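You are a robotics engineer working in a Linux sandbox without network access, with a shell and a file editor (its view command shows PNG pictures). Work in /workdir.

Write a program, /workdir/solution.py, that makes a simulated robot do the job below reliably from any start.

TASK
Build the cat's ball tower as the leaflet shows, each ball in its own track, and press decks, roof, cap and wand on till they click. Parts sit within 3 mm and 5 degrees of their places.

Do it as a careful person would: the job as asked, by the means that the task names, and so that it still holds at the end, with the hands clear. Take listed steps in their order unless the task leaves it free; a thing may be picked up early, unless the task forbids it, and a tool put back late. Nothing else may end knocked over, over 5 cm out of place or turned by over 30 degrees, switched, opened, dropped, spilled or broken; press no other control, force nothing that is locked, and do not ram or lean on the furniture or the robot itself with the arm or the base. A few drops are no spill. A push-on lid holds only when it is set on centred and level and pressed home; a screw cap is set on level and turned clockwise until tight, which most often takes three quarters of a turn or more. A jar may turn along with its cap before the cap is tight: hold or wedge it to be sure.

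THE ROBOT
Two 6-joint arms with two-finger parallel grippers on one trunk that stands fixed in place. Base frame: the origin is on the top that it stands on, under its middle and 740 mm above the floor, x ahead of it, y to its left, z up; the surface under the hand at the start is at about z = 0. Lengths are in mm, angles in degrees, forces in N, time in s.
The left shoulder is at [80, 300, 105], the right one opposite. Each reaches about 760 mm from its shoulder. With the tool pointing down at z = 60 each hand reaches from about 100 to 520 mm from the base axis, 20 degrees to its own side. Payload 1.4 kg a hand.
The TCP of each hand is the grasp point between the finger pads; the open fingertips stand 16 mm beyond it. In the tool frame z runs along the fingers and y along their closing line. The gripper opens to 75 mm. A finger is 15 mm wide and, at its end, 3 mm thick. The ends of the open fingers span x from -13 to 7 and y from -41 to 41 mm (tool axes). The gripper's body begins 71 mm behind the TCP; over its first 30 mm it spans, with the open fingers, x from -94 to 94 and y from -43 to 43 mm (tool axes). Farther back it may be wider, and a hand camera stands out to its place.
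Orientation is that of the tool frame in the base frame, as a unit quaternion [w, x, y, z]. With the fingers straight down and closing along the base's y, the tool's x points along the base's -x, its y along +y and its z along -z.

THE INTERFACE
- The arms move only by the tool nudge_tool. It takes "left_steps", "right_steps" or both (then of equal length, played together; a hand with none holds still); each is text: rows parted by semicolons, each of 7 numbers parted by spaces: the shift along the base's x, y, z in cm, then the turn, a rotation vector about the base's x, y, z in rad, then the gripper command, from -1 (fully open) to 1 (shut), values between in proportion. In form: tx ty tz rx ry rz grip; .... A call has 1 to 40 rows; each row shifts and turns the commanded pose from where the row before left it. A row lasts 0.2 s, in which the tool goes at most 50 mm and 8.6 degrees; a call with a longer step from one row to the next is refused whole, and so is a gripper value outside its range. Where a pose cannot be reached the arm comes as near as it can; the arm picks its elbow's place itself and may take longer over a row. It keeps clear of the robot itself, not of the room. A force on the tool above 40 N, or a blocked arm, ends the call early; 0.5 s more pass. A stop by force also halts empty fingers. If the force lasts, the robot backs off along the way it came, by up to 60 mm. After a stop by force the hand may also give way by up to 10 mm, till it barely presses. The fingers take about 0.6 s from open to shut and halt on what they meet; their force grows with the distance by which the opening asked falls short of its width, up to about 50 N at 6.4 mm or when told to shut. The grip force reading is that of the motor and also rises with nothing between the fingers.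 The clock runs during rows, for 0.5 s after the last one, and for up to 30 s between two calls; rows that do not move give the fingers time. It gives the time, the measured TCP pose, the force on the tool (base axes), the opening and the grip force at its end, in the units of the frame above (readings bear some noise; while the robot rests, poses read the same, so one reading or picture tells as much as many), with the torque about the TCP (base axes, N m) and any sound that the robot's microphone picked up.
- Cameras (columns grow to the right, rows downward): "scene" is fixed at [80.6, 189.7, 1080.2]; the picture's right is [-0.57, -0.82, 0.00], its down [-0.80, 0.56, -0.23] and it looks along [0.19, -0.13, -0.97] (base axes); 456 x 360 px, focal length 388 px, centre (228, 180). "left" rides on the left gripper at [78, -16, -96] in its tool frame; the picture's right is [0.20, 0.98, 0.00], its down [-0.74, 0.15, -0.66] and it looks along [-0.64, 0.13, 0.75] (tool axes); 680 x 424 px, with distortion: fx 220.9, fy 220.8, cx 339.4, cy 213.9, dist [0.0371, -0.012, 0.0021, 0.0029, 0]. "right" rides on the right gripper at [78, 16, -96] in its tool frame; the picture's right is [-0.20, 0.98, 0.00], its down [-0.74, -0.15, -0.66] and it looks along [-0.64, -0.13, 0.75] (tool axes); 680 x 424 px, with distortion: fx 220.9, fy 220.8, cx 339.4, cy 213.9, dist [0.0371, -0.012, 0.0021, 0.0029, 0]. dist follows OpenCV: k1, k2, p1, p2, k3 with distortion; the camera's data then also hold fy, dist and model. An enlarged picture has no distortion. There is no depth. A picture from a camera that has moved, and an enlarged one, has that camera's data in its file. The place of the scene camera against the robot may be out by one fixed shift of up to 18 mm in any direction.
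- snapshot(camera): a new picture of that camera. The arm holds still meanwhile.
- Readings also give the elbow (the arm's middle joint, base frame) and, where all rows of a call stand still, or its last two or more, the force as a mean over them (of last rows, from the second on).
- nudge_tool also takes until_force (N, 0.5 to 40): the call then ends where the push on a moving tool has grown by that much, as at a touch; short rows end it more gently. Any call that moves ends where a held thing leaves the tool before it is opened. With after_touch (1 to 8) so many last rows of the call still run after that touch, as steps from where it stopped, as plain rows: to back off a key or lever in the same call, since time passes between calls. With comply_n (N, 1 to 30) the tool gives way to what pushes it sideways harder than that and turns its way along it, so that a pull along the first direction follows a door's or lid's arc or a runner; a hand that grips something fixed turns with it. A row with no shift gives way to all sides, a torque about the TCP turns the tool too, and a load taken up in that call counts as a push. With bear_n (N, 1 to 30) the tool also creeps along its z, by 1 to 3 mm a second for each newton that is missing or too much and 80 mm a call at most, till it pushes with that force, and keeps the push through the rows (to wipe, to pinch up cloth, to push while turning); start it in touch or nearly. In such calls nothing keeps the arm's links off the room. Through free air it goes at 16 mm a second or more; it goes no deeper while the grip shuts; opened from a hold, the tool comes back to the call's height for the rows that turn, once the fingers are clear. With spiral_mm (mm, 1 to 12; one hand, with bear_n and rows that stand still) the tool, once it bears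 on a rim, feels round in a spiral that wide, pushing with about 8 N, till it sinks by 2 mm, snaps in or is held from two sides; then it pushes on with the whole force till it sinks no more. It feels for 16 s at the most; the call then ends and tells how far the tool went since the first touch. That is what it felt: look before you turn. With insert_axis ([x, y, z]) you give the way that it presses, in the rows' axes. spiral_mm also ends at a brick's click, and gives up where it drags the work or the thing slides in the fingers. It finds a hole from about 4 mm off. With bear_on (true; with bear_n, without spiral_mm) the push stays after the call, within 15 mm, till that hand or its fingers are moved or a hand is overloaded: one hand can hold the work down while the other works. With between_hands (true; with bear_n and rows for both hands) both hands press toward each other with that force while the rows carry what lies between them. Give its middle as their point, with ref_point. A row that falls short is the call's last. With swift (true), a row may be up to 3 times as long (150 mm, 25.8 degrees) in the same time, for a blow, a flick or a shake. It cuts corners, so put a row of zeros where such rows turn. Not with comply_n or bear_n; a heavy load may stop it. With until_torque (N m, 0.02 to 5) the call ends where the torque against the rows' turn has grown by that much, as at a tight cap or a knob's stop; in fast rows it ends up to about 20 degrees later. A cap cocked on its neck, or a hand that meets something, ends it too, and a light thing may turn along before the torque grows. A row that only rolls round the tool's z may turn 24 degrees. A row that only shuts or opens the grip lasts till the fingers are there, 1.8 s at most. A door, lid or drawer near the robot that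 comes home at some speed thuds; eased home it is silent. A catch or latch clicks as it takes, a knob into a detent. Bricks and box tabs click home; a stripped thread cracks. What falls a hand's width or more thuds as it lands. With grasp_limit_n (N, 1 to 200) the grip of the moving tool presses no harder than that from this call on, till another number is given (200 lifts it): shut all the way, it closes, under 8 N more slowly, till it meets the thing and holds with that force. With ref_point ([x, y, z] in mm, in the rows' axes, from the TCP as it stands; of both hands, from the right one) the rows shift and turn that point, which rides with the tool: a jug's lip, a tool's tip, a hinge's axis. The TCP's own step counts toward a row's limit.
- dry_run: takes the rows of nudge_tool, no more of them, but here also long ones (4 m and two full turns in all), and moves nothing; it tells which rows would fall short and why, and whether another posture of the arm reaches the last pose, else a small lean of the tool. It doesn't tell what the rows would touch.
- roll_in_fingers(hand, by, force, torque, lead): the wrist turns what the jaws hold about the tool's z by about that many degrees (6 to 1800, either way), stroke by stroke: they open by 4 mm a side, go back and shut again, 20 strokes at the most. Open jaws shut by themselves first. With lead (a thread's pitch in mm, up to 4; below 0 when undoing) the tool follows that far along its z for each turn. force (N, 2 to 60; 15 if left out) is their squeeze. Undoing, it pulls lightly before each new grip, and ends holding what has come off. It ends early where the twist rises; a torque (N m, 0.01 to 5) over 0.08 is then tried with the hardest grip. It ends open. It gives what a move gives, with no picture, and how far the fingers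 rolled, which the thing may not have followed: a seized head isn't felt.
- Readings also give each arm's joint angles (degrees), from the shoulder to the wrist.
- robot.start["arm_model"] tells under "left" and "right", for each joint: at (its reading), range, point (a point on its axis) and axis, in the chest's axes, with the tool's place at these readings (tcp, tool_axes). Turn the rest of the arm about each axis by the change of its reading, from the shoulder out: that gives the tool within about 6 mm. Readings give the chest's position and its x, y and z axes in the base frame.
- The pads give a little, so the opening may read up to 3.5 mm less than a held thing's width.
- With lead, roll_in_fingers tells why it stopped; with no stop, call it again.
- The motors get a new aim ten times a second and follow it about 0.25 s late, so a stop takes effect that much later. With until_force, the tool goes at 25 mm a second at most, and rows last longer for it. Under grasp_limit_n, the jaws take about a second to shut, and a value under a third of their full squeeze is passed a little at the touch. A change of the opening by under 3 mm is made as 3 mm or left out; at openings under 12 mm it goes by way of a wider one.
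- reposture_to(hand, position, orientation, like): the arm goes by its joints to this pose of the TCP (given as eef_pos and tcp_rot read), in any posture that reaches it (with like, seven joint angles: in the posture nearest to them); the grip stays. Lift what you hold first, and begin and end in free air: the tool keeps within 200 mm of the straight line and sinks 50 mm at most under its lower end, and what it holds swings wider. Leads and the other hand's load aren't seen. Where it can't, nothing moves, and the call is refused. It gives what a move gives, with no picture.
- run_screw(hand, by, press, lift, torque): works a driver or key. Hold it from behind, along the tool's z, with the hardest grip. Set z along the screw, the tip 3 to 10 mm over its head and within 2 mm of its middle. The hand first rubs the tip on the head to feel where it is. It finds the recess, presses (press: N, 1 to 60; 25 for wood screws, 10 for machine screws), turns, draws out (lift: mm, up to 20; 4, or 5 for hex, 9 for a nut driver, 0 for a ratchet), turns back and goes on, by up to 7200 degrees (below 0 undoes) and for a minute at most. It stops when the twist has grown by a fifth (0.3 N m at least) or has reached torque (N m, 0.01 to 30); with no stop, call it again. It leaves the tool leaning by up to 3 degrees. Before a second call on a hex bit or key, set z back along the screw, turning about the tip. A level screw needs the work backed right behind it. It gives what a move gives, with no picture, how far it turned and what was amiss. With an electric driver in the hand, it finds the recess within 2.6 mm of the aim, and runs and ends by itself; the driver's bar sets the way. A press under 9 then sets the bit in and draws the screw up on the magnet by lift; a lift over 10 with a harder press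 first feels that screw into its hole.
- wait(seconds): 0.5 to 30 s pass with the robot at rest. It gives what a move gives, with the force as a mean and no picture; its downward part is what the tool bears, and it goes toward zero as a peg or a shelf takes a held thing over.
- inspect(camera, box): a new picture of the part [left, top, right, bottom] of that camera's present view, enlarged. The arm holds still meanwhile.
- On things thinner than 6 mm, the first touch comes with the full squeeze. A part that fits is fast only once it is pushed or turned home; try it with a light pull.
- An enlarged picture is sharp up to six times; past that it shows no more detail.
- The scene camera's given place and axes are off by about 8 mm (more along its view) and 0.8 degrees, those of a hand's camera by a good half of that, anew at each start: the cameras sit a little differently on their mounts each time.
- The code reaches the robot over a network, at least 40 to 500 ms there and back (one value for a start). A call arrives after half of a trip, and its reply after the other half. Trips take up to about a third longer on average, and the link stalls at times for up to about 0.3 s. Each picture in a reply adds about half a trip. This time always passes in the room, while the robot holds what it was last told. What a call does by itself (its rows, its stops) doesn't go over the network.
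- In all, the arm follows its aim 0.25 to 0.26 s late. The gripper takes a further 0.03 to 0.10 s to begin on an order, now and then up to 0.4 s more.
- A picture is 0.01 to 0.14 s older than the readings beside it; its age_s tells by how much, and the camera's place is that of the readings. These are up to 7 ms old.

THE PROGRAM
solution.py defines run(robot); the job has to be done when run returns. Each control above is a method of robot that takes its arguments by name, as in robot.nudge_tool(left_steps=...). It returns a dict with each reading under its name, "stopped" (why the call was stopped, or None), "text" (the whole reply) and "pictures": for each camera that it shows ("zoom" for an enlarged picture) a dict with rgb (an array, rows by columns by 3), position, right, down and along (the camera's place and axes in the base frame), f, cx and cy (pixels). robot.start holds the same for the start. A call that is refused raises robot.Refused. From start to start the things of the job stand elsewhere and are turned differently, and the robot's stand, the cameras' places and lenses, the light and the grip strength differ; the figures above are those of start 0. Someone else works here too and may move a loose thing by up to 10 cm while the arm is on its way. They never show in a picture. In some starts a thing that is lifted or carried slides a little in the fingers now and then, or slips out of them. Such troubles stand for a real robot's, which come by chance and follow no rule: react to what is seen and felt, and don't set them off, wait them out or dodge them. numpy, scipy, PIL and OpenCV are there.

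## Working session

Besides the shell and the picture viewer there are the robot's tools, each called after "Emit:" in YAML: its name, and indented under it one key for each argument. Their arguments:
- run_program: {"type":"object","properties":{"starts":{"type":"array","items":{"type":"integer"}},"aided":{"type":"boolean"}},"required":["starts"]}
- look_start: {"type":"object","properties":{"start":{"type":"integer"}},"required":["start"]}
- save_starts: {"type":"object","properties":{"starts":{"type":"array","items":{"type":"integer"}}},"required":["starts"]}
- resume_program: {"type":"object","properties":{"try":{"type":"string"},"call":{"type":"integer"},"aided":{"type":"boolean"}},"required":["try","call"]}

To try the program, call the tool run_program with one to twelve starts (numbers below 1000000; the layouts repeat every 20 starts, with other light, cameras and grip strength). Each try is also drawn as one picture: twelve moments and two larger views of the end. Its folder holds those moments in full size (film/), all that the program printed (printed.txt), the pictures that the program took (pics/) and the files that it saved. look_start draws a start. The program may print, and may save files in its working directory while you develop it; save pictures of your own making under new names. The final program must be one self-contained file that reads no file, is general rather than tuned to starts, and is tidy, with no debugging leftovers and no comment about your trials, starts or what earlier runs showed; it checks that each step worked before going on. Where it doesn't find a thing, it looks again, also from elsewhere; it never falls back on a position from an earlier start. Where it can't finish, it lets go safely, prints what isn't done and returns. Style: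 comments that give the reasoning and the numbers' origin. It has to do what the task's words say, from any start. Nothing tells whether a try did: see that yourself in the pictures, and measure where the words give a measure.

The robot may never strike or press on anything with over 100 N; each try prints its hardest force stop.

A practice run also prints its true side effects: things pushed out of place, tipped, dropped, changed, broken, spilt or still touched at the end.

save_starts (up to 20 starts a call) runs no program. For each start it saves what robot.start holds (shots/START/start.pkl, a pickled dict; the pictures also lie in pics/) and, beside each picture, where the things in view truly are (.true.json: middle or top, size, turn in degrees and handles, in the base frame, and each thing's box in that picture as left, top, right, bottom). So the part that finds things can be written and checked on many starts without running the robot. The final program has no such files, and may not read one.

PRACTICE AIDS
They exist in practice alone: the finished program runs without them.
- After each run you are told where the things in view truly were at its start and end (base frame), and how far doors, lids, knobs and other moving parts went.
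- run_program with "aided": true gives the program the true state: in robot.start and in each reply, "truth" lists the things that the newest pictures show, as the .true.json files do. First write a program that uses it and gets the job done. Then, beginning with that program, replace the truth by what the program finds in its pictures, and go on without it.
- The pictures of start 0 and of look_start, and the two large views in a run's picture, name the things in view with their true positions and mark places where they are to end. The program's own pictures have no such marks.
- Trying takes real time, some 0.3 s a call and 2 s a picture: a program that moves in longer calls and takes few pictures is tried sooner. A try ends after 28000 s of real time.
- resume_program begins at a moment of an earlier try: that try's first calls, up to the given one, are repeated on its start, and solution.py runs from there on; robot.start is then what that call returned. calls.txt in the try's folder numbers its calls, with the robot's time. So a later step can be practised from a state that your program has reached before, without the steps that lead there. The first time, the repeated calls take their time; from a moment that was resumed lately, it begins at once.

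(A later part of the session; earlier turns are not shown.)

```bash
cd /workdir && cat dev/src/2_vision.py
```

```text
# ---------------------------------------------------------------- seeing

# Hue range and least saturation once the picture is balanced; the table's saturation stays under 0.3.
COLOURS = {'teal': (168, 208, 0.36), 'orange': (12, 38, 0.5), 'green': (80, 125, 0.38),
           'purple': (245, 305, 0.22), 'pink': (315, 355, 0.24), 'red': (350, 372, 0.5),
           'blue': (211, 240, 0.42), 'yellow': (40, 64, 0.48)}
TABLE_TINT = np.array([-0.13, 0, -0.12])                  # log of its red and blue over green in white light


class View:
    """A picture with its camera."""

    def __init__(self, picture, gains=(1, 1, 1)):
        self.picture, self.gains = picture, gains  #DBG
        self.eye = np.array(picture['position'], float)
        self.axes = turn(rotvec(np.array([picture['right'], picture['down'], picture['along']]).T))
        self.f = float(picture['f'])
        self.K = np.array([[self.f, 0, picture['cx']], [0, picture.get('fy', self.f), picture['cy']], [0, 0, 1.0]])
        self.dist = np.array(picture.get('dist', np.zeros(5)), float)
        self.soft = cv2.GaussianBlur(picture['rgb'].astype(np.float32) * np.float32(gains), (0, 0), 1.0)
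        self.hsv = cv2.cvtColor(self.soft / 255, cv2.COLOR_RGB2HSV)
        self.h, self.w = self.soft.shape[:2]

    def project(self, points):
        c = (np.atleast_2d(points) - self.eye) @ self.axes
        # What lies beside or behind the camera is sent just off the picture.
        c[:, 2] = np.maximum(c[:, 2], 0.45 * np.hypot(c[:, 0], c[:, 1]) + 1e-3)
        return cv2.projectPoints(c, ZERO, ZERO, self.K, self.dist)[0].reshape(-1, 2) - 0.5

    def rays(self, pixels):
        xy = cv2.undistortPoints(np.float64(pixels).reshape(-1, 1, 2) + 0.5, self.K, self.dist).reshape(-1, 2)
        return unit(np.c_[xy, np.ones(len(xy))] @ self.axes.T)

    def on_plane(self, pixels, z):
        rays = self.rays(pixels)
        return self.eye + rays * ((z - self.eye[2]) / np.minimum(rays[:, 2], -1e-3))[:, None]

    def within(self, pixels):
        return (pixels > 4).all(1) & (pixels < [self.w - 5, self.h - 5]).all(1)

    def sample(self, pixels):
        pixels = pixels.astype(np.float32)
        return cv2.remap(self.soft, pixels[..., 0], pixels[..., 1], cv2.INTER_LINEAR, borderMode=cv2.BORDER_REPLICATE)

    def mask(self, colour):
        hue, sat, val = cv2.split(self.hsv)
        if colour == 'dark':
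            mask = (val < 0.48 * np.percentile(val, 90)) & (sat * val < 0.1)
        else:
            low, high, least = COLOURS[colour]
            mask = ((hue - low) % 360 < high - low) & (sat > least) & (sat * val > 0.05)
        return cv2.morphologyEx(mask.astype(np.uint8), cv2.MORPH_OPEN, np.ones((3, 3), np.uint8))

    def draw(self, pieces, p, axis):
        mask = np.zeros((self.h, self.w), np.uint8)
        for piece in pieces:
            pixels = np.clip(self.project(ring_points([piece], p, axis)), -5000, 5000)
            cv2.fillConvexPoly(mask, cv2.convexHull(np.round(pixels).astype(np.int32)), 1)
        return mask


def ring_points(pieces, p, axis):
    t = np.linspace(0, 2 * np.pi, 36, endpoint=False)
    rings = [np.c_[r * np.cos(t), r * np.sin(t), np.full(len(t), z)] for piece in pieces for r, z in piece]
    return p + np.vstack(rings) @ frame(axis).T


def contours(mask):
    found = cv2.findContours(mask, cv2.RETR_EXTERNAL, cv2.CHAIN_APPROX_NONE)[0]
    return [c[:, 0] for c in found if len(c) > 20]


def white_balance(picture):
    """Gains that give the table its true tint. Of the pale things at its level it is the greenest."""
    view = View(picture)
    pixels = np.mgrid[0:view.w:4, 0:view.h:4].reshape(2, -1).T
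    rgb = view.soft[pixels[:, 1], pixels[:, 0]] + 1
    x, y, _ = view.on_plane(pixels, 0).T
    pale = (x > 0) & (x < 700) & (abs(y) < 650) & (rgb[:, 1] > 70) & (rgb.min(1) > 0.55 * rgb.max(1))
    if pale.sum() < 100:
        return np.ones(3)
    tint = np.log(rgb[pale] / rgb[pale][:, 1:2])
    table = np.median(tint[tint[:, 0] <= np.percentile(tint[:, 0], 25)], 0)
    for _ in range(4):
        gap = np.linalg.norm(tint - table, axis=1)
        table = np.median(tint[gap <= max(0.06, gap.min())], 0)
    return np.exp(np.clip(TABLE_TINT - table, -0.2, 0.2))


class Fit:
    """Place and axis of a thing; share tells how much of the model the picture bears out."""

    def __init__(self, p, axis, share=0.0):
        self.p, self.axis, self.share = p, axis, share

    def raised(self, height):
        return Fit(self.p + height * self.axis, self.axis, self.share)


def share(fit):
    return fit.share


PHI = np.radians(np.arange(0, 360, 3.0))


def outline_gap(pieces, eye, rays):
    """By how much each ray misses a solid (negative: cuts it), the normal and the point there.

    Seen along a ray, each convex piece is the hull of its rings; the gap to a hull is the
    largest gap to any of its tangent planes.
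    """
    a = unit(np.cross(UP, rays) + [1e-9, 0, 0])
    b = np.cross(rays, a)
    nz = np.outer(b[:, 2], np.sin(PHI))
    nr = np.sqrt(1 - nz ** 2)
    reach = np.outer(a @ eye, np.cos(PHI)) + np.outer(b @ eye, np.sin(PHI))
    rows = np.arange(len(rays))
    gap, phi, ring = np.full(len(rays), np.inf), np.zeros(len(rays)), np.zeros((len(rays), 2))
    for piece in map(np.array, pieces):
        support = np.array([r * nr + z * nz for r, z in piece])
        gaps = reach - support.max(0)
        j = gaps.argmax(1)
        nearer = gaps[rows, j] < gap
        gap[nearer], phi[nearer] = gaps[rows, j][nearer], PHI[j][nearer]
        ring[nearer] = piece[support[:, rows, j].argmax(0)][nearer]
    normal = np.cos(phi)[:, None] * a + np.sin(phi)[:, None] * b
    touch = np.c_[ring[:, :1] * unit(normal[:, :2] + 1e-9), ring[:, 1]]
    return gap, normal, eye + ((touch - eye) * rays).sum(1)[:, None] * rays


def fit_outline(view, pieces, mask, guess, slack, lean):
    """Coarse fit of a solid to the outline of a colour mask; slack (mm) and lean (rad) rate the guess."""
    p, axis = guess.p, guess.axis
    lines = contours(mask)
    if not lines:
        return Fit(p, axis)
    pixels = np.vstack(lines).astype(float)
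    along = np.vstack([np.roll(c, -4, 0) - np.roll(c, 4, 0) for c in lines]) + 1e-6
    keep = np.flatnonzero(view.within(pixels))
    step = 1 + len(keep) // 350
    keep = keep[::step]
    if len(keep) < 12:
        return Fit(p, axis)
    normal = unit(np.c_[-along[keep, 1], along[keep, 0]])
    rays = view.rays(pixels[keep] + 0.3 * normal)
    outward = unit(view.rays(pixels[keep] + 1.3 * normal) - rays)
    prior = np.diag(1 / np.array([slack] * 3 + [lean] * 2) ** 2)
    fine = max(0.5, 1.1 * length(p - view.eye) / view.f)
    # The reach of each point shrinks step by step, so that fingers and other things drop out.
    for scale in np.r_[np.geomspace(max(0.5 * slack, fine), fine, 10), fine, fine]:
        R = frame(axis)
        gap, n, touch = outline_gap(pieces, (view.eye - p) @ R, rays @ R)
        n, touch = n @ R.T, touch @ R.T
        agree = (n * outward).sum(1) > 0.8
        weight = agree * np.maximum(0, 1 - (gap / (3 * scale)) ** 2) ** 2
        weight *= 40 / max(weight.sum(), 40) / scale ** 2
        J = np.c_[n, np.cross(touch, n)[:, :2]]
        off = np.r_[p - guess.p, swing(guess.axis, axis)[:2]]
        move = np.linalg.solve(J.T @ (weight[:, None] * J) + prior, J.T @ (weight * gap) - prior @ off)
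        p, axis = p + move[:3], turn([move[3], move[4], 0]) @ axis
    expected = sum(view.within(c).sum() for c in contours(view.draw(pieces, p, axis)))
    return Fit(p, axis, (agree & (abs(gap) < 2 * fine)).sum() * step / max(expected, 30))


def edge_peaks(view, pixels, normal, reach):
    """Along each normal: the offsets (px) of colour steps, and how clear each is (0 to 1)."""
    s = np.arange(-reach - 1.5, reach + 1.6, 0.5)
    side = np.c_[-normal[:, 1], normal[:, 0]]
    colours = np.mean([view.sample((pixels + k * side)[:, None] + s[:, None] * normal[:, None]) for k in (-2, 0, 2)], 0)
    slope = np.linalg.norm(colours[:, 2:] - colours[:, :-2], axis=2)
    before, here, after = slope[:, :-2], slope[:, 1:-1], slope[:, 2:]
    offset = s[2:-2] + 0.25 * np.clip((before - after) / np.minimum(before + after - 2 * here, -1e-6), -1, 1)
    # Grain makes steps of under 1 % a pixel; from 6 % on a step counts in full.
    contrast = here / (np.linalg.norm(colours[:, 2:-2], axis=2) + 40)
    return offset, ((here > before) & (here >= after)) * np.clip((contrast - 0.01) / 0.05, 0, 1)


def visible_edges(view, solid, p, axis, others):
    R = frame(axis)
    eye = (view.eye - p) @ R
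    points, tangents = solid.edges(eye, 6 * length(eye) / view.f)
    keep = view.within(view.project(p + points @ R.T))
    keep[keep] = ~solid.hides(points[keep], eye)
    points, tangents = p + points[keep] @ R.T, tangents[keep] @ R.T
    for other, fit in others:
        R = frame(fit.axis)
        keep = ~other.hides((points - fit.p) @ R, (view.eye - fit.p) @ R)
        points, tangents = points[keep], tangents[keep]
    return points, tangents


def fit_edges(view, solid, guess, slack=4.0, lean=0.06, others=()):
    """Fine fit of all visible edges, from a guess within about 2 mm; others may hide some."""
    p, axis = guess.p, guess.axis
    prior = np.diag(1 / np.array([slack] * 3 + [lean] * 2) ** 2)
    wide = np.clip(2 * view.f / length(p - view.eye), 2, 12)
    for widths in (np.geomspace(wide, wide / 2, 5), np.geomspace(wide / 2, 1, 6), np.ones(5)):
        points, tangents = visible_edges(view, solid, p, axis, others)
        if len(points) < 15:
            return Fit(p, axis)
        pixels = view.project(points)
        along = unit(view.project(points + 0.2 * tangents) - pixels + 1e-9)
        normal = np.c_[-along[:, 1], along[:, 0]]
        n = np.stack([((view.project(points + 0.1 * e) - pixels) * normal).sum(1) / 0.1 for e in np.eye(3)], 1)
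        J = np.c_[n, np.cross(points - p, n)[:, :2]]
        offset, clear = edge_peaks(view, pixels, normal, 3 * widths[0])
        off = np.r_[p - guess.p, swing(guess.axis, axis)[:2]]
        move = np.zeros(5)
        for width in widths:
            # Each point is shared out among the steps near it, or to none.
            match = clear * np.exp(-0.5 * ((offset - (J @ move)[:, None]) / width) ** 2)
            match /= match.sum(1, keepdims=True) + 0.3
            weight = match.sum(1)
            k = 40 / max(weight.sum(), 40) / (0.6 * width) ** 2
            move = np.linalg.solve(k * J.T @ (weight[:, None] * J) + prior, k * J.T @ (match * offset).sum(1) - prior @ off)
        p, axis = p + move[:3], turn([move[3], move[4], 0]) @ axis
    DBG.edges(view, pixels, weight > 0.3)  #DBG
    return Fit(p, axis, float(np.mean(weight > 0.3)))


def match_patch(view, pieces, mask, guess, reach):
    """The guess, slid across the picture by up to reach (mm) to where its outline suits the mask best."""
    shrink = 4
    drawn = view.draw(pieces, guess.p, guess.axis)
    if drawn.sum() < 30:
        return guess
    middle = guess.p + guess.axis * np.vstack(pieces)[:, 1].mean()
    depth = max((middle - view.eye) @ view.axes[:, 2], 40)
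    pad = int(np.clip(reach * view.f / depth / shrink, 1, 60))

    def small(image):
        return cv2.resize(image.astype(np.float32), None, fx=1 / shrink, fy=1 / shrink, interpolation=cv2.INTER_AREA)
    inside = small(drawn)
    band = max(1, int(0.15 * np.sqrt(inside.sum())))
    template = 2 * inside - cv2.dilate(inside, np.ones((2 * band + 1,) * 2, np.uint8))
    score = cv2.matchTemplate(np.pad(small(mask), pad), template, cv2.TM_CCORR)
    dv, du = np.mgrid[-pad:pad + 1, -pad:pad + 1]
    best = np.argmax(score * (1 - 0.08 * np.hypot(du, dv) / pad))
    shift = view.axes[:, :2] @ [du.flat[best], dv.flat[best]] * shrink * depth / view.f
    return Fit(guess.p + shift, guess.axis)


def fit_part(view, part, guess, slack, lean, others=(), close=()):
    """Fits a part that lies within about twice slack of the guess: by its colour, then by its edges.

    close are further guesses, good enough to start on the edges at once.
    """
    mask = view.mask(part.colour)
    if part.is_ball:
        lean = 1e-4
    # The colour patch of pot and wand tells nothing of their axis.
    coarse_lean = lean if part.is_wide else 1e-3
    starts = [guess]
    if slack > 3:
        starts.append(match_patch(view, part.patch, mask, guess, 2 * slack))
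    coarse = max((fit_outline(view, part.patch, mask, s, min(slack, 10), coarse_lean) for s in starts), key=share)
    starts = list(close) + ([coarse] if coarse.share > 0.15 else [])
    if not starts:
        return Fit(guess.p, guess.axis)
    fine = max((fit_edges(view, part.solid, start, lean=lean, others=others) for start in starts), key=share)
    return fit_edges(view, part.solid, fine, lean=lean, others=others)


def spot(view, part, z):
    """Places where a picture may show a part that stands upright at height z, as coarse fits."""
    mask = view.mask(part.colour)
    joined = mask if part.colour == 'dark' else cv2.morphologyEx(mask, cv2.MORPH_CLOSE, np.ones((3, 3), np.uint8))
    count, labels, stats, middles = cv2.connectedComponentsWithStats(joined)
    level = np.vstack(part.patch)[:, 1]
    level = 15 if part.is_wide else level.mean()
    found = []
    for k in np.argsort(-stats[1:, cv2.CC_STAT_AREA])[:25] + 1:
        area = stats[k, cv2.CC_STAT_AREA]
        p = view.on_plane(middles[k], z + level)[0] - level * UP
        if area < 20 or not on_table(p):
            continue
        expected = view.draw(part.patch, p, UP).sum()
        if not 0.3 * expected < area < 1.8 * expected:
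            continue
        fit = fit_outline(view, part.patch, (labels == k).astype(np.uint8), Fit(p, UP), 8 + 0.3 * part.radius, 0.02)
        # A thing of another size fits only at another height.
        allowed = 12 + 0.06 * length(p - view.eye)
        fit.share *= np.exp(-0.5 * ((fit.p[2] - z) / allowed) ** 2)
        middle = view.on_plane(view.project(fit.p + level * UP), z + level)[0]
        if fit.share > 0.25 and on_table(middle):
            found.append(Fit(at_height(middle, z), UP, fit.share))
    return found


def on_table(p):
    return 60 < p[0] < 680 and abs(p[1]) < 680


def tray_rim(view, p):
    """Points within 70 mm of p where the beige tray borders on the green table."""
    offsets = np.mgrid[-70:71:3, -70:71:3].transpose(1, 2, 0)
    points = at_height(p, 8) + np.dstack([offsets, np.zeros(offsets.shape[:2])])
    pixels = view.project(points.reshape(-1, 3))
    rgb = view.sample(pixels.reshape(*offsets.shape)) + 1
    pale = view.within(pixels).reshape(offsets.shape[:2]) & (rgb.min(2) > 0.6 * rgb.max(2)) & (rgb[..., 1] > 45)
    redness = np.log(rgb[..., 0] / rgb[..., 1])
    square = np.ones((3, 3), np.uint8)
    table, tray = (cv2.morphologyEx((pale & kind).astype(np.uint8), cv2.MORPH_OPEN, square)
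                   for kind in (redness < -0.08, redness > -0.04))
    return points[(tray & cv2.dilate(table, square, iterations=2)) > 0]
```

```bash
cd /workdir && cat dev/src/3_arm.py
```

```text
# ---------------------------------------------------------------- the arms

class Chain:
    """One arm's kinematics, from the model that the robot gives. Joint angles are in rad."""
    JOINTS = [0, 1, 3, 4, 5, 6]                           # the third of the seven readings is no joint

    def __init__(self, model, chest):
        self.home = np.radians(model['at'])[self.JOINTS]
        self.limits = np.radians(np.array(model['range']) + [0.5, -0.5])[self.JOINTS]
        self.limits[2, 0] = np.radians(22)                # at 14 degrees the elbow is stretched out
        self.points = np.array(model['point'])[self.JOINTS] + chest
        self.axes = unit(np.array(model['axis'])[self.JOINTS])
        self.tcp = np.array(model['tcp']) + chest
        self.tool = turn(rotvec(np.array(model['tool_axes']).T))

    def pose(self, q):
        """TCP, tool axes and Jacobian."""
        R, t, axes, points = np.eye(3), ZERO, [], []
        for point, axis, step in zip(self.points, self.axes, turn(self.axes * (q - self.home)[:, None])):
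            axes.append(R @ axis)
            points.append(R @ point + t)
            R, t = R @ step, t + R @ (point - step @ point)
        p = R @ self.tcp + t
        return p, R @ self.tool, np.vstack([np.cross(axes, p - np.array(points)).T, np.transpose(axes)])

    def solve(self, p, R, q=None):
        """Joint angles for a pose, found from q or with the elbow up; None if there are none."""
        if q is None:
            q = self.home.copy()
            q[0] = np.arctan2(*(p - self.points[0])[1::-1])
        scale = np.array([1, 1, 1, 200, 200, 200])        # 1 rad counts as 200 mm, the hand's length
        for _ in range(30):
            here, axes, J = self.pose(q)
            miss = scale * np.r_[p - here, rotvec(R @ axes.T)]
            if length(miss) < 0.02:
                return q
            J = scale[:, None] * J
            step = np.linalg.solve(J.T @ J + 30 * np.eye(6), J.T @ miss)
            q = q + step * min(1, 0.4 / length(step))
        return None

    def room(self, q):
        """Degrees to the nearest end of a joint's range."""
        return -np.inf if q is None else np.degrees(min((q - self.limits[:, 0]).min(), (self.limits[:, 1] - q).min()))


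# Measured with small steps to and fro: how far each joint's aim has to lead before it breaks loose.
# Once it slides, it trails by 0.6 of that.
BAND = np.radians([0.55, 1.4, 1.3, 1.3, 0.8, 0.8])
TRAIL = 0.6
# With these directions of all joints at once the hand comes down from 18 mm above, almost plumb.
DOWNWARD = BAND * [1, 1, 1, -1, 1, -1]
RUN_UP = [-2, -2, -1.3, -0.6, 0, 0.4, TRAIL, TRAIL, 0]
STIFFNESS = 1000 * np.array([80, 80, 80, 10, 10, 10.0])   # N mm per rad, from force against deflection
# A fingertip's corner as the hand's camera sees it with the gripper open (tool frame).
FINGERTIP = np.array([1.5, 41.0, 15.0])


def hand_points(opening):
    """Points on the edges of fingers, body and camera (tool frame), and on the fingertips' way."""
    points = [(x, y, 15) for x in (-6, 6) for y in np.linspace(-opening / 2, opening / 2, 9)]
    for s in np.linspace(0, 1, 7):
        half = (1 - s) * (opening / 2 + 3.5) + s * 43
        points += [(x, y, 15 - 86 * s) for x in (7, -6 - 88 * s) for y in (-half, half)]
    return np.array(points + [(x, y, z) for x in (64, 92) for y in (-30, 0, 30) for z in (-110, -82)])


class Arm:
    """One arm with its camera.

    The robot takes steps from its last aim, which friction and weight (sag) part from the pose
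    read. The pose read differs again from the true one. That error stems mostly from the joints
    beyond the shoulder, so it is kept in the tool frame (lean, shift) and renewed whenever a level
    thing of known height is seen. p and R are the pose with this error taken out.
    """

    def __init__(self, robot, side):
        self.robot, self.side = robot, side
        self.chain = Chain(robot.start['arm_model'][side], np.array(robot.start['chest position']))
        self.base = at_height(self.chain.points[0], 0)
        self.lean, self.shift, self.sag = np.eye(3), ZERO, np.zeros(6)
        self.mount, self.mount_known, self.backdrop = ZERO, False, 0.0
        self.grip, self.clicked = -1.0, False
        self.load, self.hold = None, None                 # the part in the fingers, and its Fit in the tool frame
        self.source, self.tilt = None, 0                  # the pose in which it took that part, and the tilt
        self.tower = None                                 # the tower as this arm's readings have it
        self.take(robot.start)
        self.resync()
        picture = robot.start['pictures'][side]
        self.gains = white_balance(picture)
        self.lens = View(picture)
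        self.camera_at = (self.lens.eye - self.read_p) @ self.read_R
        self.camera_axes = self.read_R.T @ self.lens.axes

    # -- readings

    def take(self, reading):
        self.reading = reading  #DBG
        w, x, y, z = reading[self.side + '_tcp_rot']
        self.read_R = Rotation.from_quat([x, y, z, w]).as_matrix()
        self.read_p = np.array(reading[self.side + '_eef_pos'], float)
        q = np.radians(reading[self.side + '_joint angles'])[Chain.JOINTS]
        exact = self.chain.solve(self.read_p, self.read_R, q)
        self.q = q if exact is None else exact
        self.width = reading[self.side + '_grip_width']
        self.force = np.array(reading[self.side + '_contact_force'], float)

    def listen(self, reply):
        heard = reply['text'].partition('heard:')[2]
        self.clicked |= 'snap' in heard or 'click' in heard

    def resync(self):
        """At the start and after a call that was cut short, the robot's aim is the pose read."""
        self.aim, self.aim_p, self.aim_R = self.q, self.read_p, self.read_R

    @property
    def p(self):
        return self.read_p + self.read_R @ self.shift

    @property
    def R(self):
        return self.read_R @ self.lean

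    @property
    def carried(self):
        return Fit(self.p + self.R @ self.hold.p, self.R @ self.hold.axis)

    @carried.setter
    def carried(self, fit):
        self.hold = Fit((fit.p - self.p) @ self.R, fit.axis @ self.R)

    def shifted_holds(self):
        """Guesses for the load, which may have swung about the closing line."""
        grasp = self.carried.raised(self.load.hold)
        return [Fit(grasp.p, turn(angle * self.R[:, 1]) @ grasp.axis).raised(-self.load.hold)
                for angle in np.radians([0, -3, 3, -6, 6])]

    def has_load(self):
        return self.load is not None and abs(self.width - self.load.width) < 5

    # -- poses

    def bearing(self, p):
        return np.degrees(np.arctan2(*(p - self.base)[1::-1]))

    def distance(self, p):
        return length((p - self.base)[:2])

    def pose(self, q):
        p, R, _ = self.chain.pose(q)
        return p + R @ self.shift, R @ self.lean

    def solve(self, p, R):
        R = R @ self.lean.T
        return self.chain.solve(p - R @ self.shift, R)

    def reaches(self, p, R, margin=5):
        return self.chain.room(self.solve(p, R)) > margin

    def joints(self, p, R, give=0):
        """Joint angles for a pose; the hand may tilt outward by up to give degrees more to get there."""
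        for extra in np.radians(np.arange(0, give + 1, 3)):
            q = self.solve(p, turn(extra * heading(self.bearing(p) - 90)) @ R)
            if self.chain.room(q) > (2 if give else 0):
                return q
        raise Trouble(f'the {self.side} arm does not reach that far')

    # -- moving

    def run(self, aims, **options):
        """Sends one row for each set of joint angles."""
        for start in range(0, len(aims), 40):
            rows, before = [], (self.aim, self.aim_p, self.aim_R)
            for aim in aims[start:start + 40]:
                self.aim = np.clip(aim, *self.chain.limits.T)
                p, R, _ = self.chain.pose(self.aim)
                rows.append(' '.join(f'{v:.5f}' for v in (*(p - self.aim_p) / 10, *rotvec(R @ self.aim_R.T), self.grip)))
                self.aim_p, self.aim_R = p, R
            try:
                reply = self.robot.nudge_tool(**{self.side + '_steps': ';'.join(rows)}, **options)
            except self.robot.Refused as refusal:
                self.aim, self.aim_p, self.aim_R = before
                raise Trouble(f'a move of the {self.side} arm was refused ({refusal})')
            self.take(reply)
            self.listen(reply)
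            DBG.call(self, rows, options)  #DBG
            if reply['stopped'] or 'out of reach' in reply['text']:
                self.resync()
                raise Trouble(f"the {self.side} arm stopped short ({reply['stopped'] or 'out of reach'})")

    def ramp(self, start, end, step=30.0):
        """Joint angles from start to end, easing in and out; step is the longest row (mm)."""
        (p0, R0), (p1, R1) = self.pose(start), self.pose(end)
        turning = max(length(rotvec(R1 @ R0.T)), abs(end - start).max())
        count = int(np.ceil(1.5 * max(length(p1 - p0) / step, turning / 0.1, 0.01)))
        t = np.arange(1, count + 1) / count
        return [start + s * (end - start) for s in t * t * (3 - 2 * t)]

    def route(self, start, end, step=30.0):
        """Like ramp, but the TCP's distance from the base and its height change evenly."""
        first, last = (np.array([self.distance(p), self.bearing(p), p[2]]) for p, _, _ in map(self.chain.pose, (start, end)))
        path = []
        for q in self.ramp(start, end, step):
            r, azimuth, z = first + length(q - start) / (length(end - start) + 1e-9) * (last - first)
            exact = self.chain.solve(self.base + r * heading(azimuth) + z * UP, self.chain.pose(q)[1], q)
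            path.append(q if exact is None else exact)
        return path

    def glide(self, stations, step=30.0):
        """Goes through the stations (joint angles), each joint's aim leading by what it trails."""
        aims, here = [], self.q
        for q in stations:
            lead = TRAIL * np.clip(2 * (q - here), -BAND, BAND) - self.sag
            if not aims:
                aims = self.ramp(self.aim, here + lead)
            aims += [a + lead for a in self.route(here, q, step)]
            here = q
        self.run(aims + [aims[-1], here - self.sag])

    def approach(self, p, R):
        """Comes down on a pose close by. All joints slide the same way each time, so friction
        repeats to half a millimetre, and what is left of the miss can be learnt as sag."""
        aim = self.joints(p, R) - self.sag
        self.run(self.route(self.aim, aim + RUN_UP[0] * DOWNWARD, 20) + [aim + k * DOWNWARD for k in RUN_UP])
        self.sag = np.clip(self.sag + 0.8 * (self.q - aim - self.sag), -2 * BAND, 2 * BAND)

    def dip(self, depth):
        """Lowers the hand by the shoulder alone; friction holds all other joints still."""
        lever = -self.chain.pose(self.q)[2][2, 1]
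        end = self.aim + np.eye(6)[1] * (depth / lever + TRAIL * BAND[1])
        self.run(list(np.linspace(self.aim, end, 6)[1:]))

    def drift_of_dip(self):
        """Level shift of the hand for each millimetre of a dip."""
        way = self.chain.pose(self.q)[2][:3, 1]
        return at_height(way / -way[2], 0)

    def leaning_on(self, q, point, force):
        """The aim that pushes straight down on a point from joint angles q. Each joint leads by its
        torque over its stiffness; a plain step down would also push the tower sideways."""
        push = -force * UP
        return q + self.chain.pose(q)[2].T @ np.r_[push, np.cross(point - self.pose(q)[0], push)] / STIFFNESS

    def can_push(self, p, R, point, force):
        return self.chain.room(self.leaning_on(self.solve(p, R), point, force)) > 0

    def bear_down(self, rest, point, force):
        end = self.leaning_on(rest, point, force) - self.sag
        self.run(self.ramp(self.aim, end, 12) + [end])

    def set_fingers(self, width, **options):
        self.grip = float(np.clip(1 - width / 37.5, -1, 1))
        self.run([self.aim] * 2, **options)

    def is_free_to(self, q):
        """Asks the robot whether it can take that posture without meeting itself."""
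        p, R, _ = self.chain.pose(q)
        row = ' '.join(f'{v:.4f}' for v in (*(p - self.aim_p) / 10, *rotvec(R @ self.aim_R.T), self.grip))
        return 'fall short' not in self.robot.dry_run(**{self.side + '_steps': row})['text']

    # -- looking

    @property
    def eye(self):
        return self.p + self.R @ (self.camera_at + self.mount)

    def place_camera(self, view):
        view.eye, view.axes = self.eye, self.R @ self.camera_axes
        return view

    def look(self, points=None):
        """A picture from the hand's camera, enlarged to the given points."""
        if points is None:
            reply = self.robot.snapshot(camera=self.side)
        else:
            lens = self.place_camera(self.lens)
            size = np.array([lens.w, lens.h])
            pixels = np.clip(lens.project(points), 0, size)
            half = np.clip(((pixels.max(0) - pixels.min(0)) / size).max(), 1 / 5, 0.95) * size / 2
            middle = np.clip((pixels.max(0) + pixels.min(0)) / 2, half, size - half)
            reply = self.robot.inspect(camera=self.side, box=[float(v) for v in np.r_[middle - half, middle + half]])
        DBG.truth(reply)  #DBG
        self.listen(reply)
        return self.place_camera(View(reply['pictures'][self.side if points is None else 'zoom'], self.gains))

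    def level_by(self, fit, z, upright=True):
        """Renews shift from a thing that stands at height z, and lean if its axis was seen well."""
        righting = turn(swing(fit.axis, UP)) if upright else np.eye(3)
        place = self.p + righting @ (fit.p - self.p)
        self.lean = self.read_R.T @ righting @ self.R
        self.shift = self.shift + (z - place[2]) * UP @ self.read_R
        return Fit(at_height(place, z), UP, fit.share)

    def measure_mount(self):
        """Adds a picture of the open fingertips, which tell where the camera really sits.

        The fingers are dark in every picture and any background is light in some, so the lightest
        value of each pixel is kept. The place counts as known once two results in a row agree.
        """
        if self.mount_known or self.grip > -1:
            return
        tips = np.array([FINGERTIP, FINGERTIP * [1, -1, 1]])
        last, self.mount = self.mount, ZERO
        view = self.look(np.vstack([self.p + (tips + [x, y, 0]) @ self.R.T for x in (-25, 20) for y in (-16, 16)]))
        self.mount = last
        self.backdrop = np.maximum(self.backdrop, view.hsv[..., 2])
        DBG.save(view, 'mount')  #DBG
        lines = []
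        for tip in tips:
            u, v = view.project(self.p + self.R @ tip)[0]
            mm = view.f / ((self.p + self.R @ tip - view.eye) @ view.axes[:, 2])
            left, top = int(max(u - 14 * mm, 0)), int(max(v - 12 * mm, 0))
            patch = self.backdrop[top:int(v + 18 * mm), left:int(u + 14 * mm)]
            dark = (patch < np.percentile(patch, [5, 70]) @ [0.7, 0.3]).astype(np.uint8)
            count, labels = cv2.connectedComponents(cv2.morphologyEx(dark, cv2.MORPH_OPEN, np.ones((7, 7), np.uint8)))
            if not labels[-1].any():
                return
            # The finger comes in from the bottom of the picture; its last 2.5 mm are the tip.
            rows, cols = np.nonzero(labels == np.bincount(labels[-1], minlength=count)[1:].argmax() + 1)
            end = rows <= rows.min() + 2.5 * mm
            ray = view.rays([left + cols[end].mean(), top + rows[end].mean()])[0] @ self.R
            lines.append((np.eye(3) - np.outer(ray, ray), tip))
        eye = np.linalg.solve(sum(across for across, _ in lines), sum(across @ tip for across, tip in lines))
        miss = max(length(across @ (eye - tip)) for across, tip in lines)
        DBG.say('mount', self.side, eye - self.camera_at, miss)  #DBG
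        if miss < 0.7 and length(eye - self.camera_at) < 15:
            self.mount = eye - self.camera_at
            self.mount_known = length(self.mount - last) < 0.7
```

```bash
cd /workdir && sed -n 1,290p dev/src/4_job.py
```

```text
# ---------------------------------------------------------------- the table

PROOF = 0.55                          # share of a model's edges; true fits reach 0.7 to 0.95, chance ones 0.5


def around(part, fit, margin):
    """Points that frame a part with a margin, to aim a picture."""
    rings = [(part.radius + margin, part.bottom - margin), (part.radius + margin, part.top + margin)]
    return ring_points([rings], fit.p, fit.axis)


class Table:
    """What stands where, the ways of the hands between these things, and the search for them."""

    def __init__(self, robot):
        self.arms = [Arm(robot, 'left'), Arm(robot, 'right')]
        self.built = [FOOT]
        self.places = {}              # where each loose part was last seen
        self.tower = None             # the point on the table under the tower's axis

    @property
    def top(self):
        return max(part.seat + part.top for part in self.built)

    @property
    def tower_solid(self):
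        return Solid([section + [0, part.seat] for part in self.built for section in part.solid.sections])

    @property
    def storey(self):
        """The uppermost wide part, by which the tower is known from above."""
        return [part for part in self.built if part.is_wide][-1]

    def other(self, arm):
        return self.arms[arm is self.arms[0]]

    # -- ways

    def obstacles(self, without=None):
        """Upright cylinders (x, y, radius, top) round all that is known to stand on the table."""
        found = [(*arm.base[:2], 70, 135) for arm in self.arms]
        for part, fit in self.places.items():
            if part is not without:
                found += [(*fit.p[:2], *np.max(piece, 0) + [0, fit.p[2]]) for piece in part.hull]
        for part in self.built if self.tower is not None else []:
            spread = part.track if part.is_ball else 0
            found += [(*self.tower[:2], *np.max(piece, 0) + [spread, part.seat]) for piece in part.hull]
        return np.array(found)

    @staticmethod
    def clearance(arm, p, R, obstacles, opening=75):
        points = p + hand_points(opening) @ R.T
        if arm.load:
            points = np.vstack([points, ring_points(arm.load.hull, p + R @ arm.hold.p, R @ arm.hold.axis)])
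        beside = np.linalg.norm(points[:, None, :2] - obstacles[:, :2], axis=2) - obstacles[:, 2]
        above = points[:, 2:] - obstacles[:, 3]
        return (np.hypot(np.maximum(beside, 0), np.maximum(above, 0)) + np.minimum(np.maximum(beside, above), 0)).min()

    def travel(self, arm, p, R):
        """Up, across and down; no higher than it takes to pass all things by 25 mm."""
        end = arm.joints(p, R, give=30)
        obstacles = self.obstacles(arm.load)
        best = None
        for z in max(arm.p[2], p[2]) + np.arange(0, 150, 20):
            try:
                stations = [arm.joints(at_height(arm.p, z), arm.R, give=51), arm.joints(at_height(p, z), R, give=51)]
            except Trouble:
                break
            room = min(self.clearance(arm, *arm.pose(q), obstacles) for q in arm.route(*stations))
            if best is None or room > best[0]:
                best = room, stations
            if room > 25:
                break
        if best is None or best[0] < 5:
            raise Trouble(f'no clear way for the {arm.side} hand')
        arm.glide(best[1] + [end], 22 if arm.load else 35)

    def lookout(self, arm, azimuth):
        """From here the camera sees the table from 150 mm before the arm's base on."""
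        self.travel(arm, arm.base + 215 * heading(azimuth) + 165 * UP, stance(azimuth, 12))
        arm.measure_mount()

    # -- loose parts

    def scan(self, arm, wide, part):
        """Checks each likely place in a wide picture by an enlarged one."""
        for guess in sorted(spot(wide, part, part.rest), key=share, reverse=True)[:3]:
            if arm.distance(guess.p) > 620:
                continue
            view = arm.look(around(part, guess, 25))
            fit = fit_part(view, part, guess, 10, 0.06)
            DBG.say('scan', arm.side, part.name, guess.p, guess.share, '->', fit.p, slant(fit.axis), fit.share, DBG.true(part), DBG.save(view, part.name, guess))  #DBG
            if fit.share > PROOF and abs(fit.p[2] - part.rest) < 30:
                place = view.on_plane(view.project(fit.p), part.rest)[0]
                self.places[part] = arm.level_by(fit, part.rest) if part.is_wide else Fit(place, UP)
                return True
        return False

    def search(self, parts):
        """Looks from one lookout after the other till the tower and the parts are found."""
        for inward in (20, 55, -30):
            for arm in self.arms:
                missing = [part for part in parts if part not in self.places]
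                if arm.load or (self.tower is not None and not missing):
                    continue
                self.lookout(arm, -inward if arm.side == 'left' else inward - 30)
                wide = arm.look()
                DBG.save(wide, 'scan')  #DBG
                if self.tower is None:
                    self.spot_tower(arm, wide)
                for part in sorted(missing, key=lambda part: -part.radius):
                    self.scan(arm, arm.place_camera(wide), part)

    def see_part(self, arm, part, slack, margin):
        guess = self.places[part]
        view = arm.look(around(part, guess, margin))
        fit = fit_part(view, part, guess, slack, 0.06 if part.is_wide else 0.03, close=[guess] if slack < 5 else [])
        DBG.say('see', arm.side, part.name, fit.p, fit.p - guess.p, slant(fit.axis), fit.share, DBG.true(part), DBG.save(view, part.name, guess))  #DBG
        if fit.share < PROOF:
            del self.places[part]
            raise Trouble(f'the {part.name} is not where it was')
        self.places[part] = arm.level_by(fit, part.rest, upright=part.is_wide)
        return arm.place_camera(view)

    # -- the tower

    def fit_tower(self, view, guess, slack, others=()):
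        """Fits all that is built; the Fit's point is the one on the table."""
        solid, storey = self.tower_solid, self.storey
        rough = fit_part(view, storey, guess.raised(storey.seat), slack, 0.06, others).raised(-storey.seat)
        best = max((fit_edges(view, solid, start, others=others) for start in (guess, rough)), key=share)
        # Its many rings can match their neighbours' edges: a second start each way gets out of that.
        starts = [Fit(best.p + step, best.axis) for step in 2.5 * np.vstack([np.eye(3), -np.eye(3)])]
        return max([best] + [fit_edges(view, solid, start, others=others) for start in starts], key=share)

    def tower_for(self, arm):
        return arm.tower or Fit(self.tower, UP)

    def see_tower(self, arm, slack=15, guess=None):
        """Looks at the tower, levels the arm's readings by it and notes its place."""
        guess = guess or self.tower_for(arm)
        view = arm.look(ring_points([[(FOOT.radius + slack, 0), (60, self.top + slack)]], guess.p, UP))
        fit = self.fit_tower(view, guess, slack, [(arm.load.solid, arm.carried)] if arm.load else [])
        DBG.say('tower', arm.side, fit.p - guess.p, slant(fit.axis), fit.share, DBG.true(FOOT), DBG.save(view, 'tower', guess, len(self.built)))  #DBG
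        if fit.share < PROOF or slant(fit.axis) > 10:
            self.lose_tower()
        arm.tower = arm.level_by(fit, 0)
        self.tower = arm.tower.p

    def lose_tower(self):
        self.lost_at = self.tower
        for arm in self.arms:
            arm.tower = None
        raise Trouble('the tower is not where it was')

    def spot_tower(self, arm, wide):
        for guess in sorted(spot(wide, self.storey, self.storey.seat), key=share, reverse=True)[:3]:
            try:
                return self.see_tower(arm, guess=guess.raised(-self.storey.seat))
            except Trouble:
                continue

    def post(self, arm):
        """Sets a hand where its camera sees the tower's top from the side, under its own fingers."""
        tower = self.tower_for(arm).p
        azimuth = arm.bearing(tower)
        reach = max(arm.distance(tower) - 170, 170)
        self.travel(arm, arm.base + reach * heading(azimuth) + (self.top + 115) * UP, stance(azimuth, 45))
        arm.measure_mount()
        try:
            self.see_tower(arm)
        except Trouble:
            self.spot_tower(arm, arm.look())
            if arm.tower is None:
                raise
            self.post(arm)


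# ---------------------------------------------------------------- the job

TRANSIT = 35                          # room over the tower on the way in: height errors, sag and friction
HOVER = 5                             # room over the mouth while a part is lined up
DEEP = np.array([-20.0, 0, -38])      # well inside the fingers' triangle, 19 mm clear of the gripper's body


def holding(part, place, R):
    """Pose of the hand that holds an upright part at a place."""
    return place + part.hold * UP - R @ part.pad, R


def upright_at(arm, place, R):
    """Pose of the hand, turned the least from R, that has its load upright at a place."""
    R = turn(swing(R @ arm.hold.axis, UP)) @ R
    return place - R @ arm.hold.p, R


class Job(Table):

    # -- picking

    def spot_in_tower(self, arm, part):
        """Where a part ends; a ball goes in the stretch of its track that is nearest to the arm."""
        tower = self.tower_for(arm).p
        aside = part.track * heading(arm.bearing(tower)) if part.is_ball else ZERO
        return at_height(tower - aside, part.seat)

    def choose_arm(self, part):
        """The nearer arm that can do it, and the least tilt of its hand that reaches over the tower."""
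        source = self.places[part].p
        for arm in sorted(self.arms, key=lambda arm: arm.distance(source)):
            goal = self.spot_in_tower(arm, part)
            for tilt in range(part.tilt, 73, 4):
                there, here = stance(arm.bearing(goal), tilt), stance(arm.bearing(source), tilt)
                if (all(arm.reaches(*holding(part, goal + z * UP, there), 8) for z in (0, part.lead + TRANSIT))
                        and all(arm.reaches(*holding(part, source + z * UP, here)) for z in (0, 50))
                        and arm.can_push(*holding(part, goal, there), goal, 36 if part.clicks and part is not WAND else 8)):
                    return arm, tilt
        raise Trouble(f'no arm reaches both the {part.name} and the tower')

    def choose_grasp(self, arm, part, tilt, opening, rim):
        """The hand's axes for the grasp: as near to the arm's own plane as the room round it allows."""
        place = self.places[part].p
        obstacles = np.vstack([self.obstacles(part)] + [(*p[:2], 3, 13) for p in rim])
        options = []
        for offset in range(-90, 91, 10):
            R = stance(arm.bearing(place) + offset, tilt)
            if all(arm.reaches(*holding(part, place + z * UP, R)) for z in (0, 50)):
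                room = self.clearance(arm, *holding(part, place, R), obstacles, opening)
                options.append((min(room, 12) - 0.04 * abs(offset), room, R, offset))
        for _, room, R, offset in sorted(options, key=lambda option: -option[0])[:6]:
            DBG.say('grasp', part.name, 'tilt', tilt, 'offset', offset, 'room', room, len(rim))  #DBG
            if room > -2 and arm.is_free_to(arm.joints(*holding(part, place, R))):
                return R
        raise Trouble(f'no room to grasp the {part.name}')

    def pick(self, arm, part, tilt):
        place = self.places[part].p
        self.travel(arm, at_height(place, max(part.rest + part.top + 50, 115)), stance(arm.bearing(place), 15))
        view = self.see_part(arm, part, 15, 40)
        opening = min(part.width + (18 if part is CAP else 26), 75)
        R = self.choose_grasp(arm, part, tilt, opening, tray_rim(view, self.places[part].p))

        def over(height):
            return holding(part, self.places[part].p + height * UP, R)
        # From 38 mm up the fingertips are still clear of the part, or wide on both sides of it.
        self.travel(arm, *over(65))
        self.see_part(arm, part, 10, 20)
        for _ in range(3):
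            arm.approach(*over(38))
            self.see_part(arm, part, 4, 12)
            if length(arm.p - over(38)[0]) < 3.5:
                break
        if opening < 75:
            arm.set_fingers(opening)
        for allowed in (2, 5):
            arm.approach(*over(0))
            if length(arm.p - over(0)[0]) < allowed:
                break
        else:
            raise Trouble(f'the hand does not get down round the {part.name}')
        arm.set_fingers(0, grasp_limit_n=part.squeeze)
        arm.load, arm.carried, arm.source = part, self.places.pop(part), (arm.p, arm.R)
        # Shutting, the fingers draw the part into their middle.
        arm.hold.p[1] = -part.hold * arm.hold.axis[1]
        if not arm.has_load():
            raise Trouble(f'the fingers missed the {part.name}')
        arm.glide([arm.joints(arm.p + 45 * UP, arm.R, give=9)], 10)
        self.see_load(arm)

    def see_load(self, arm):
        """Checks that the part is still held, and measures how."""
        part, guess = arm.load, arm.carried
        if not arm.has_load():
            raise Trouble(f'the {part.name} slipped out')
        view = arm.look(around(part, guess, 15))
        fit = fit_part(view, part, guess, 5, 0.08, close=arm.shifted_holds())
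        if fit.share > 0.45:
            arm.carried = fit
        DBG.say('load', part.name, (fit.p - guess.p) @ arm.R, np.degrees(swing(guess.axis, fit.axis)) @ arm.R, 'pad', arm.hold.p + part.hold * arm.hold.axis, fit.share, DBG.true(part), DBG.save(view, 'held ' + part.name, guess, arm.p, arm.R))  #DBG

    def let_go(self, arm, opening):
        """Opens, rises clear of the part, and opens fully."""
        part, arm.load = arm.load, None
        arm.set_fingers(opening)
        away = 45 * UP - (45 * arm.R[:, 2] if part is WAND else ZERO)
        arm.glide([arm.joints(arm.p + away, arm.R, give=21)], 15)
        if opening < 75:
            arm.set_fingers(75)

    # -- balls
```

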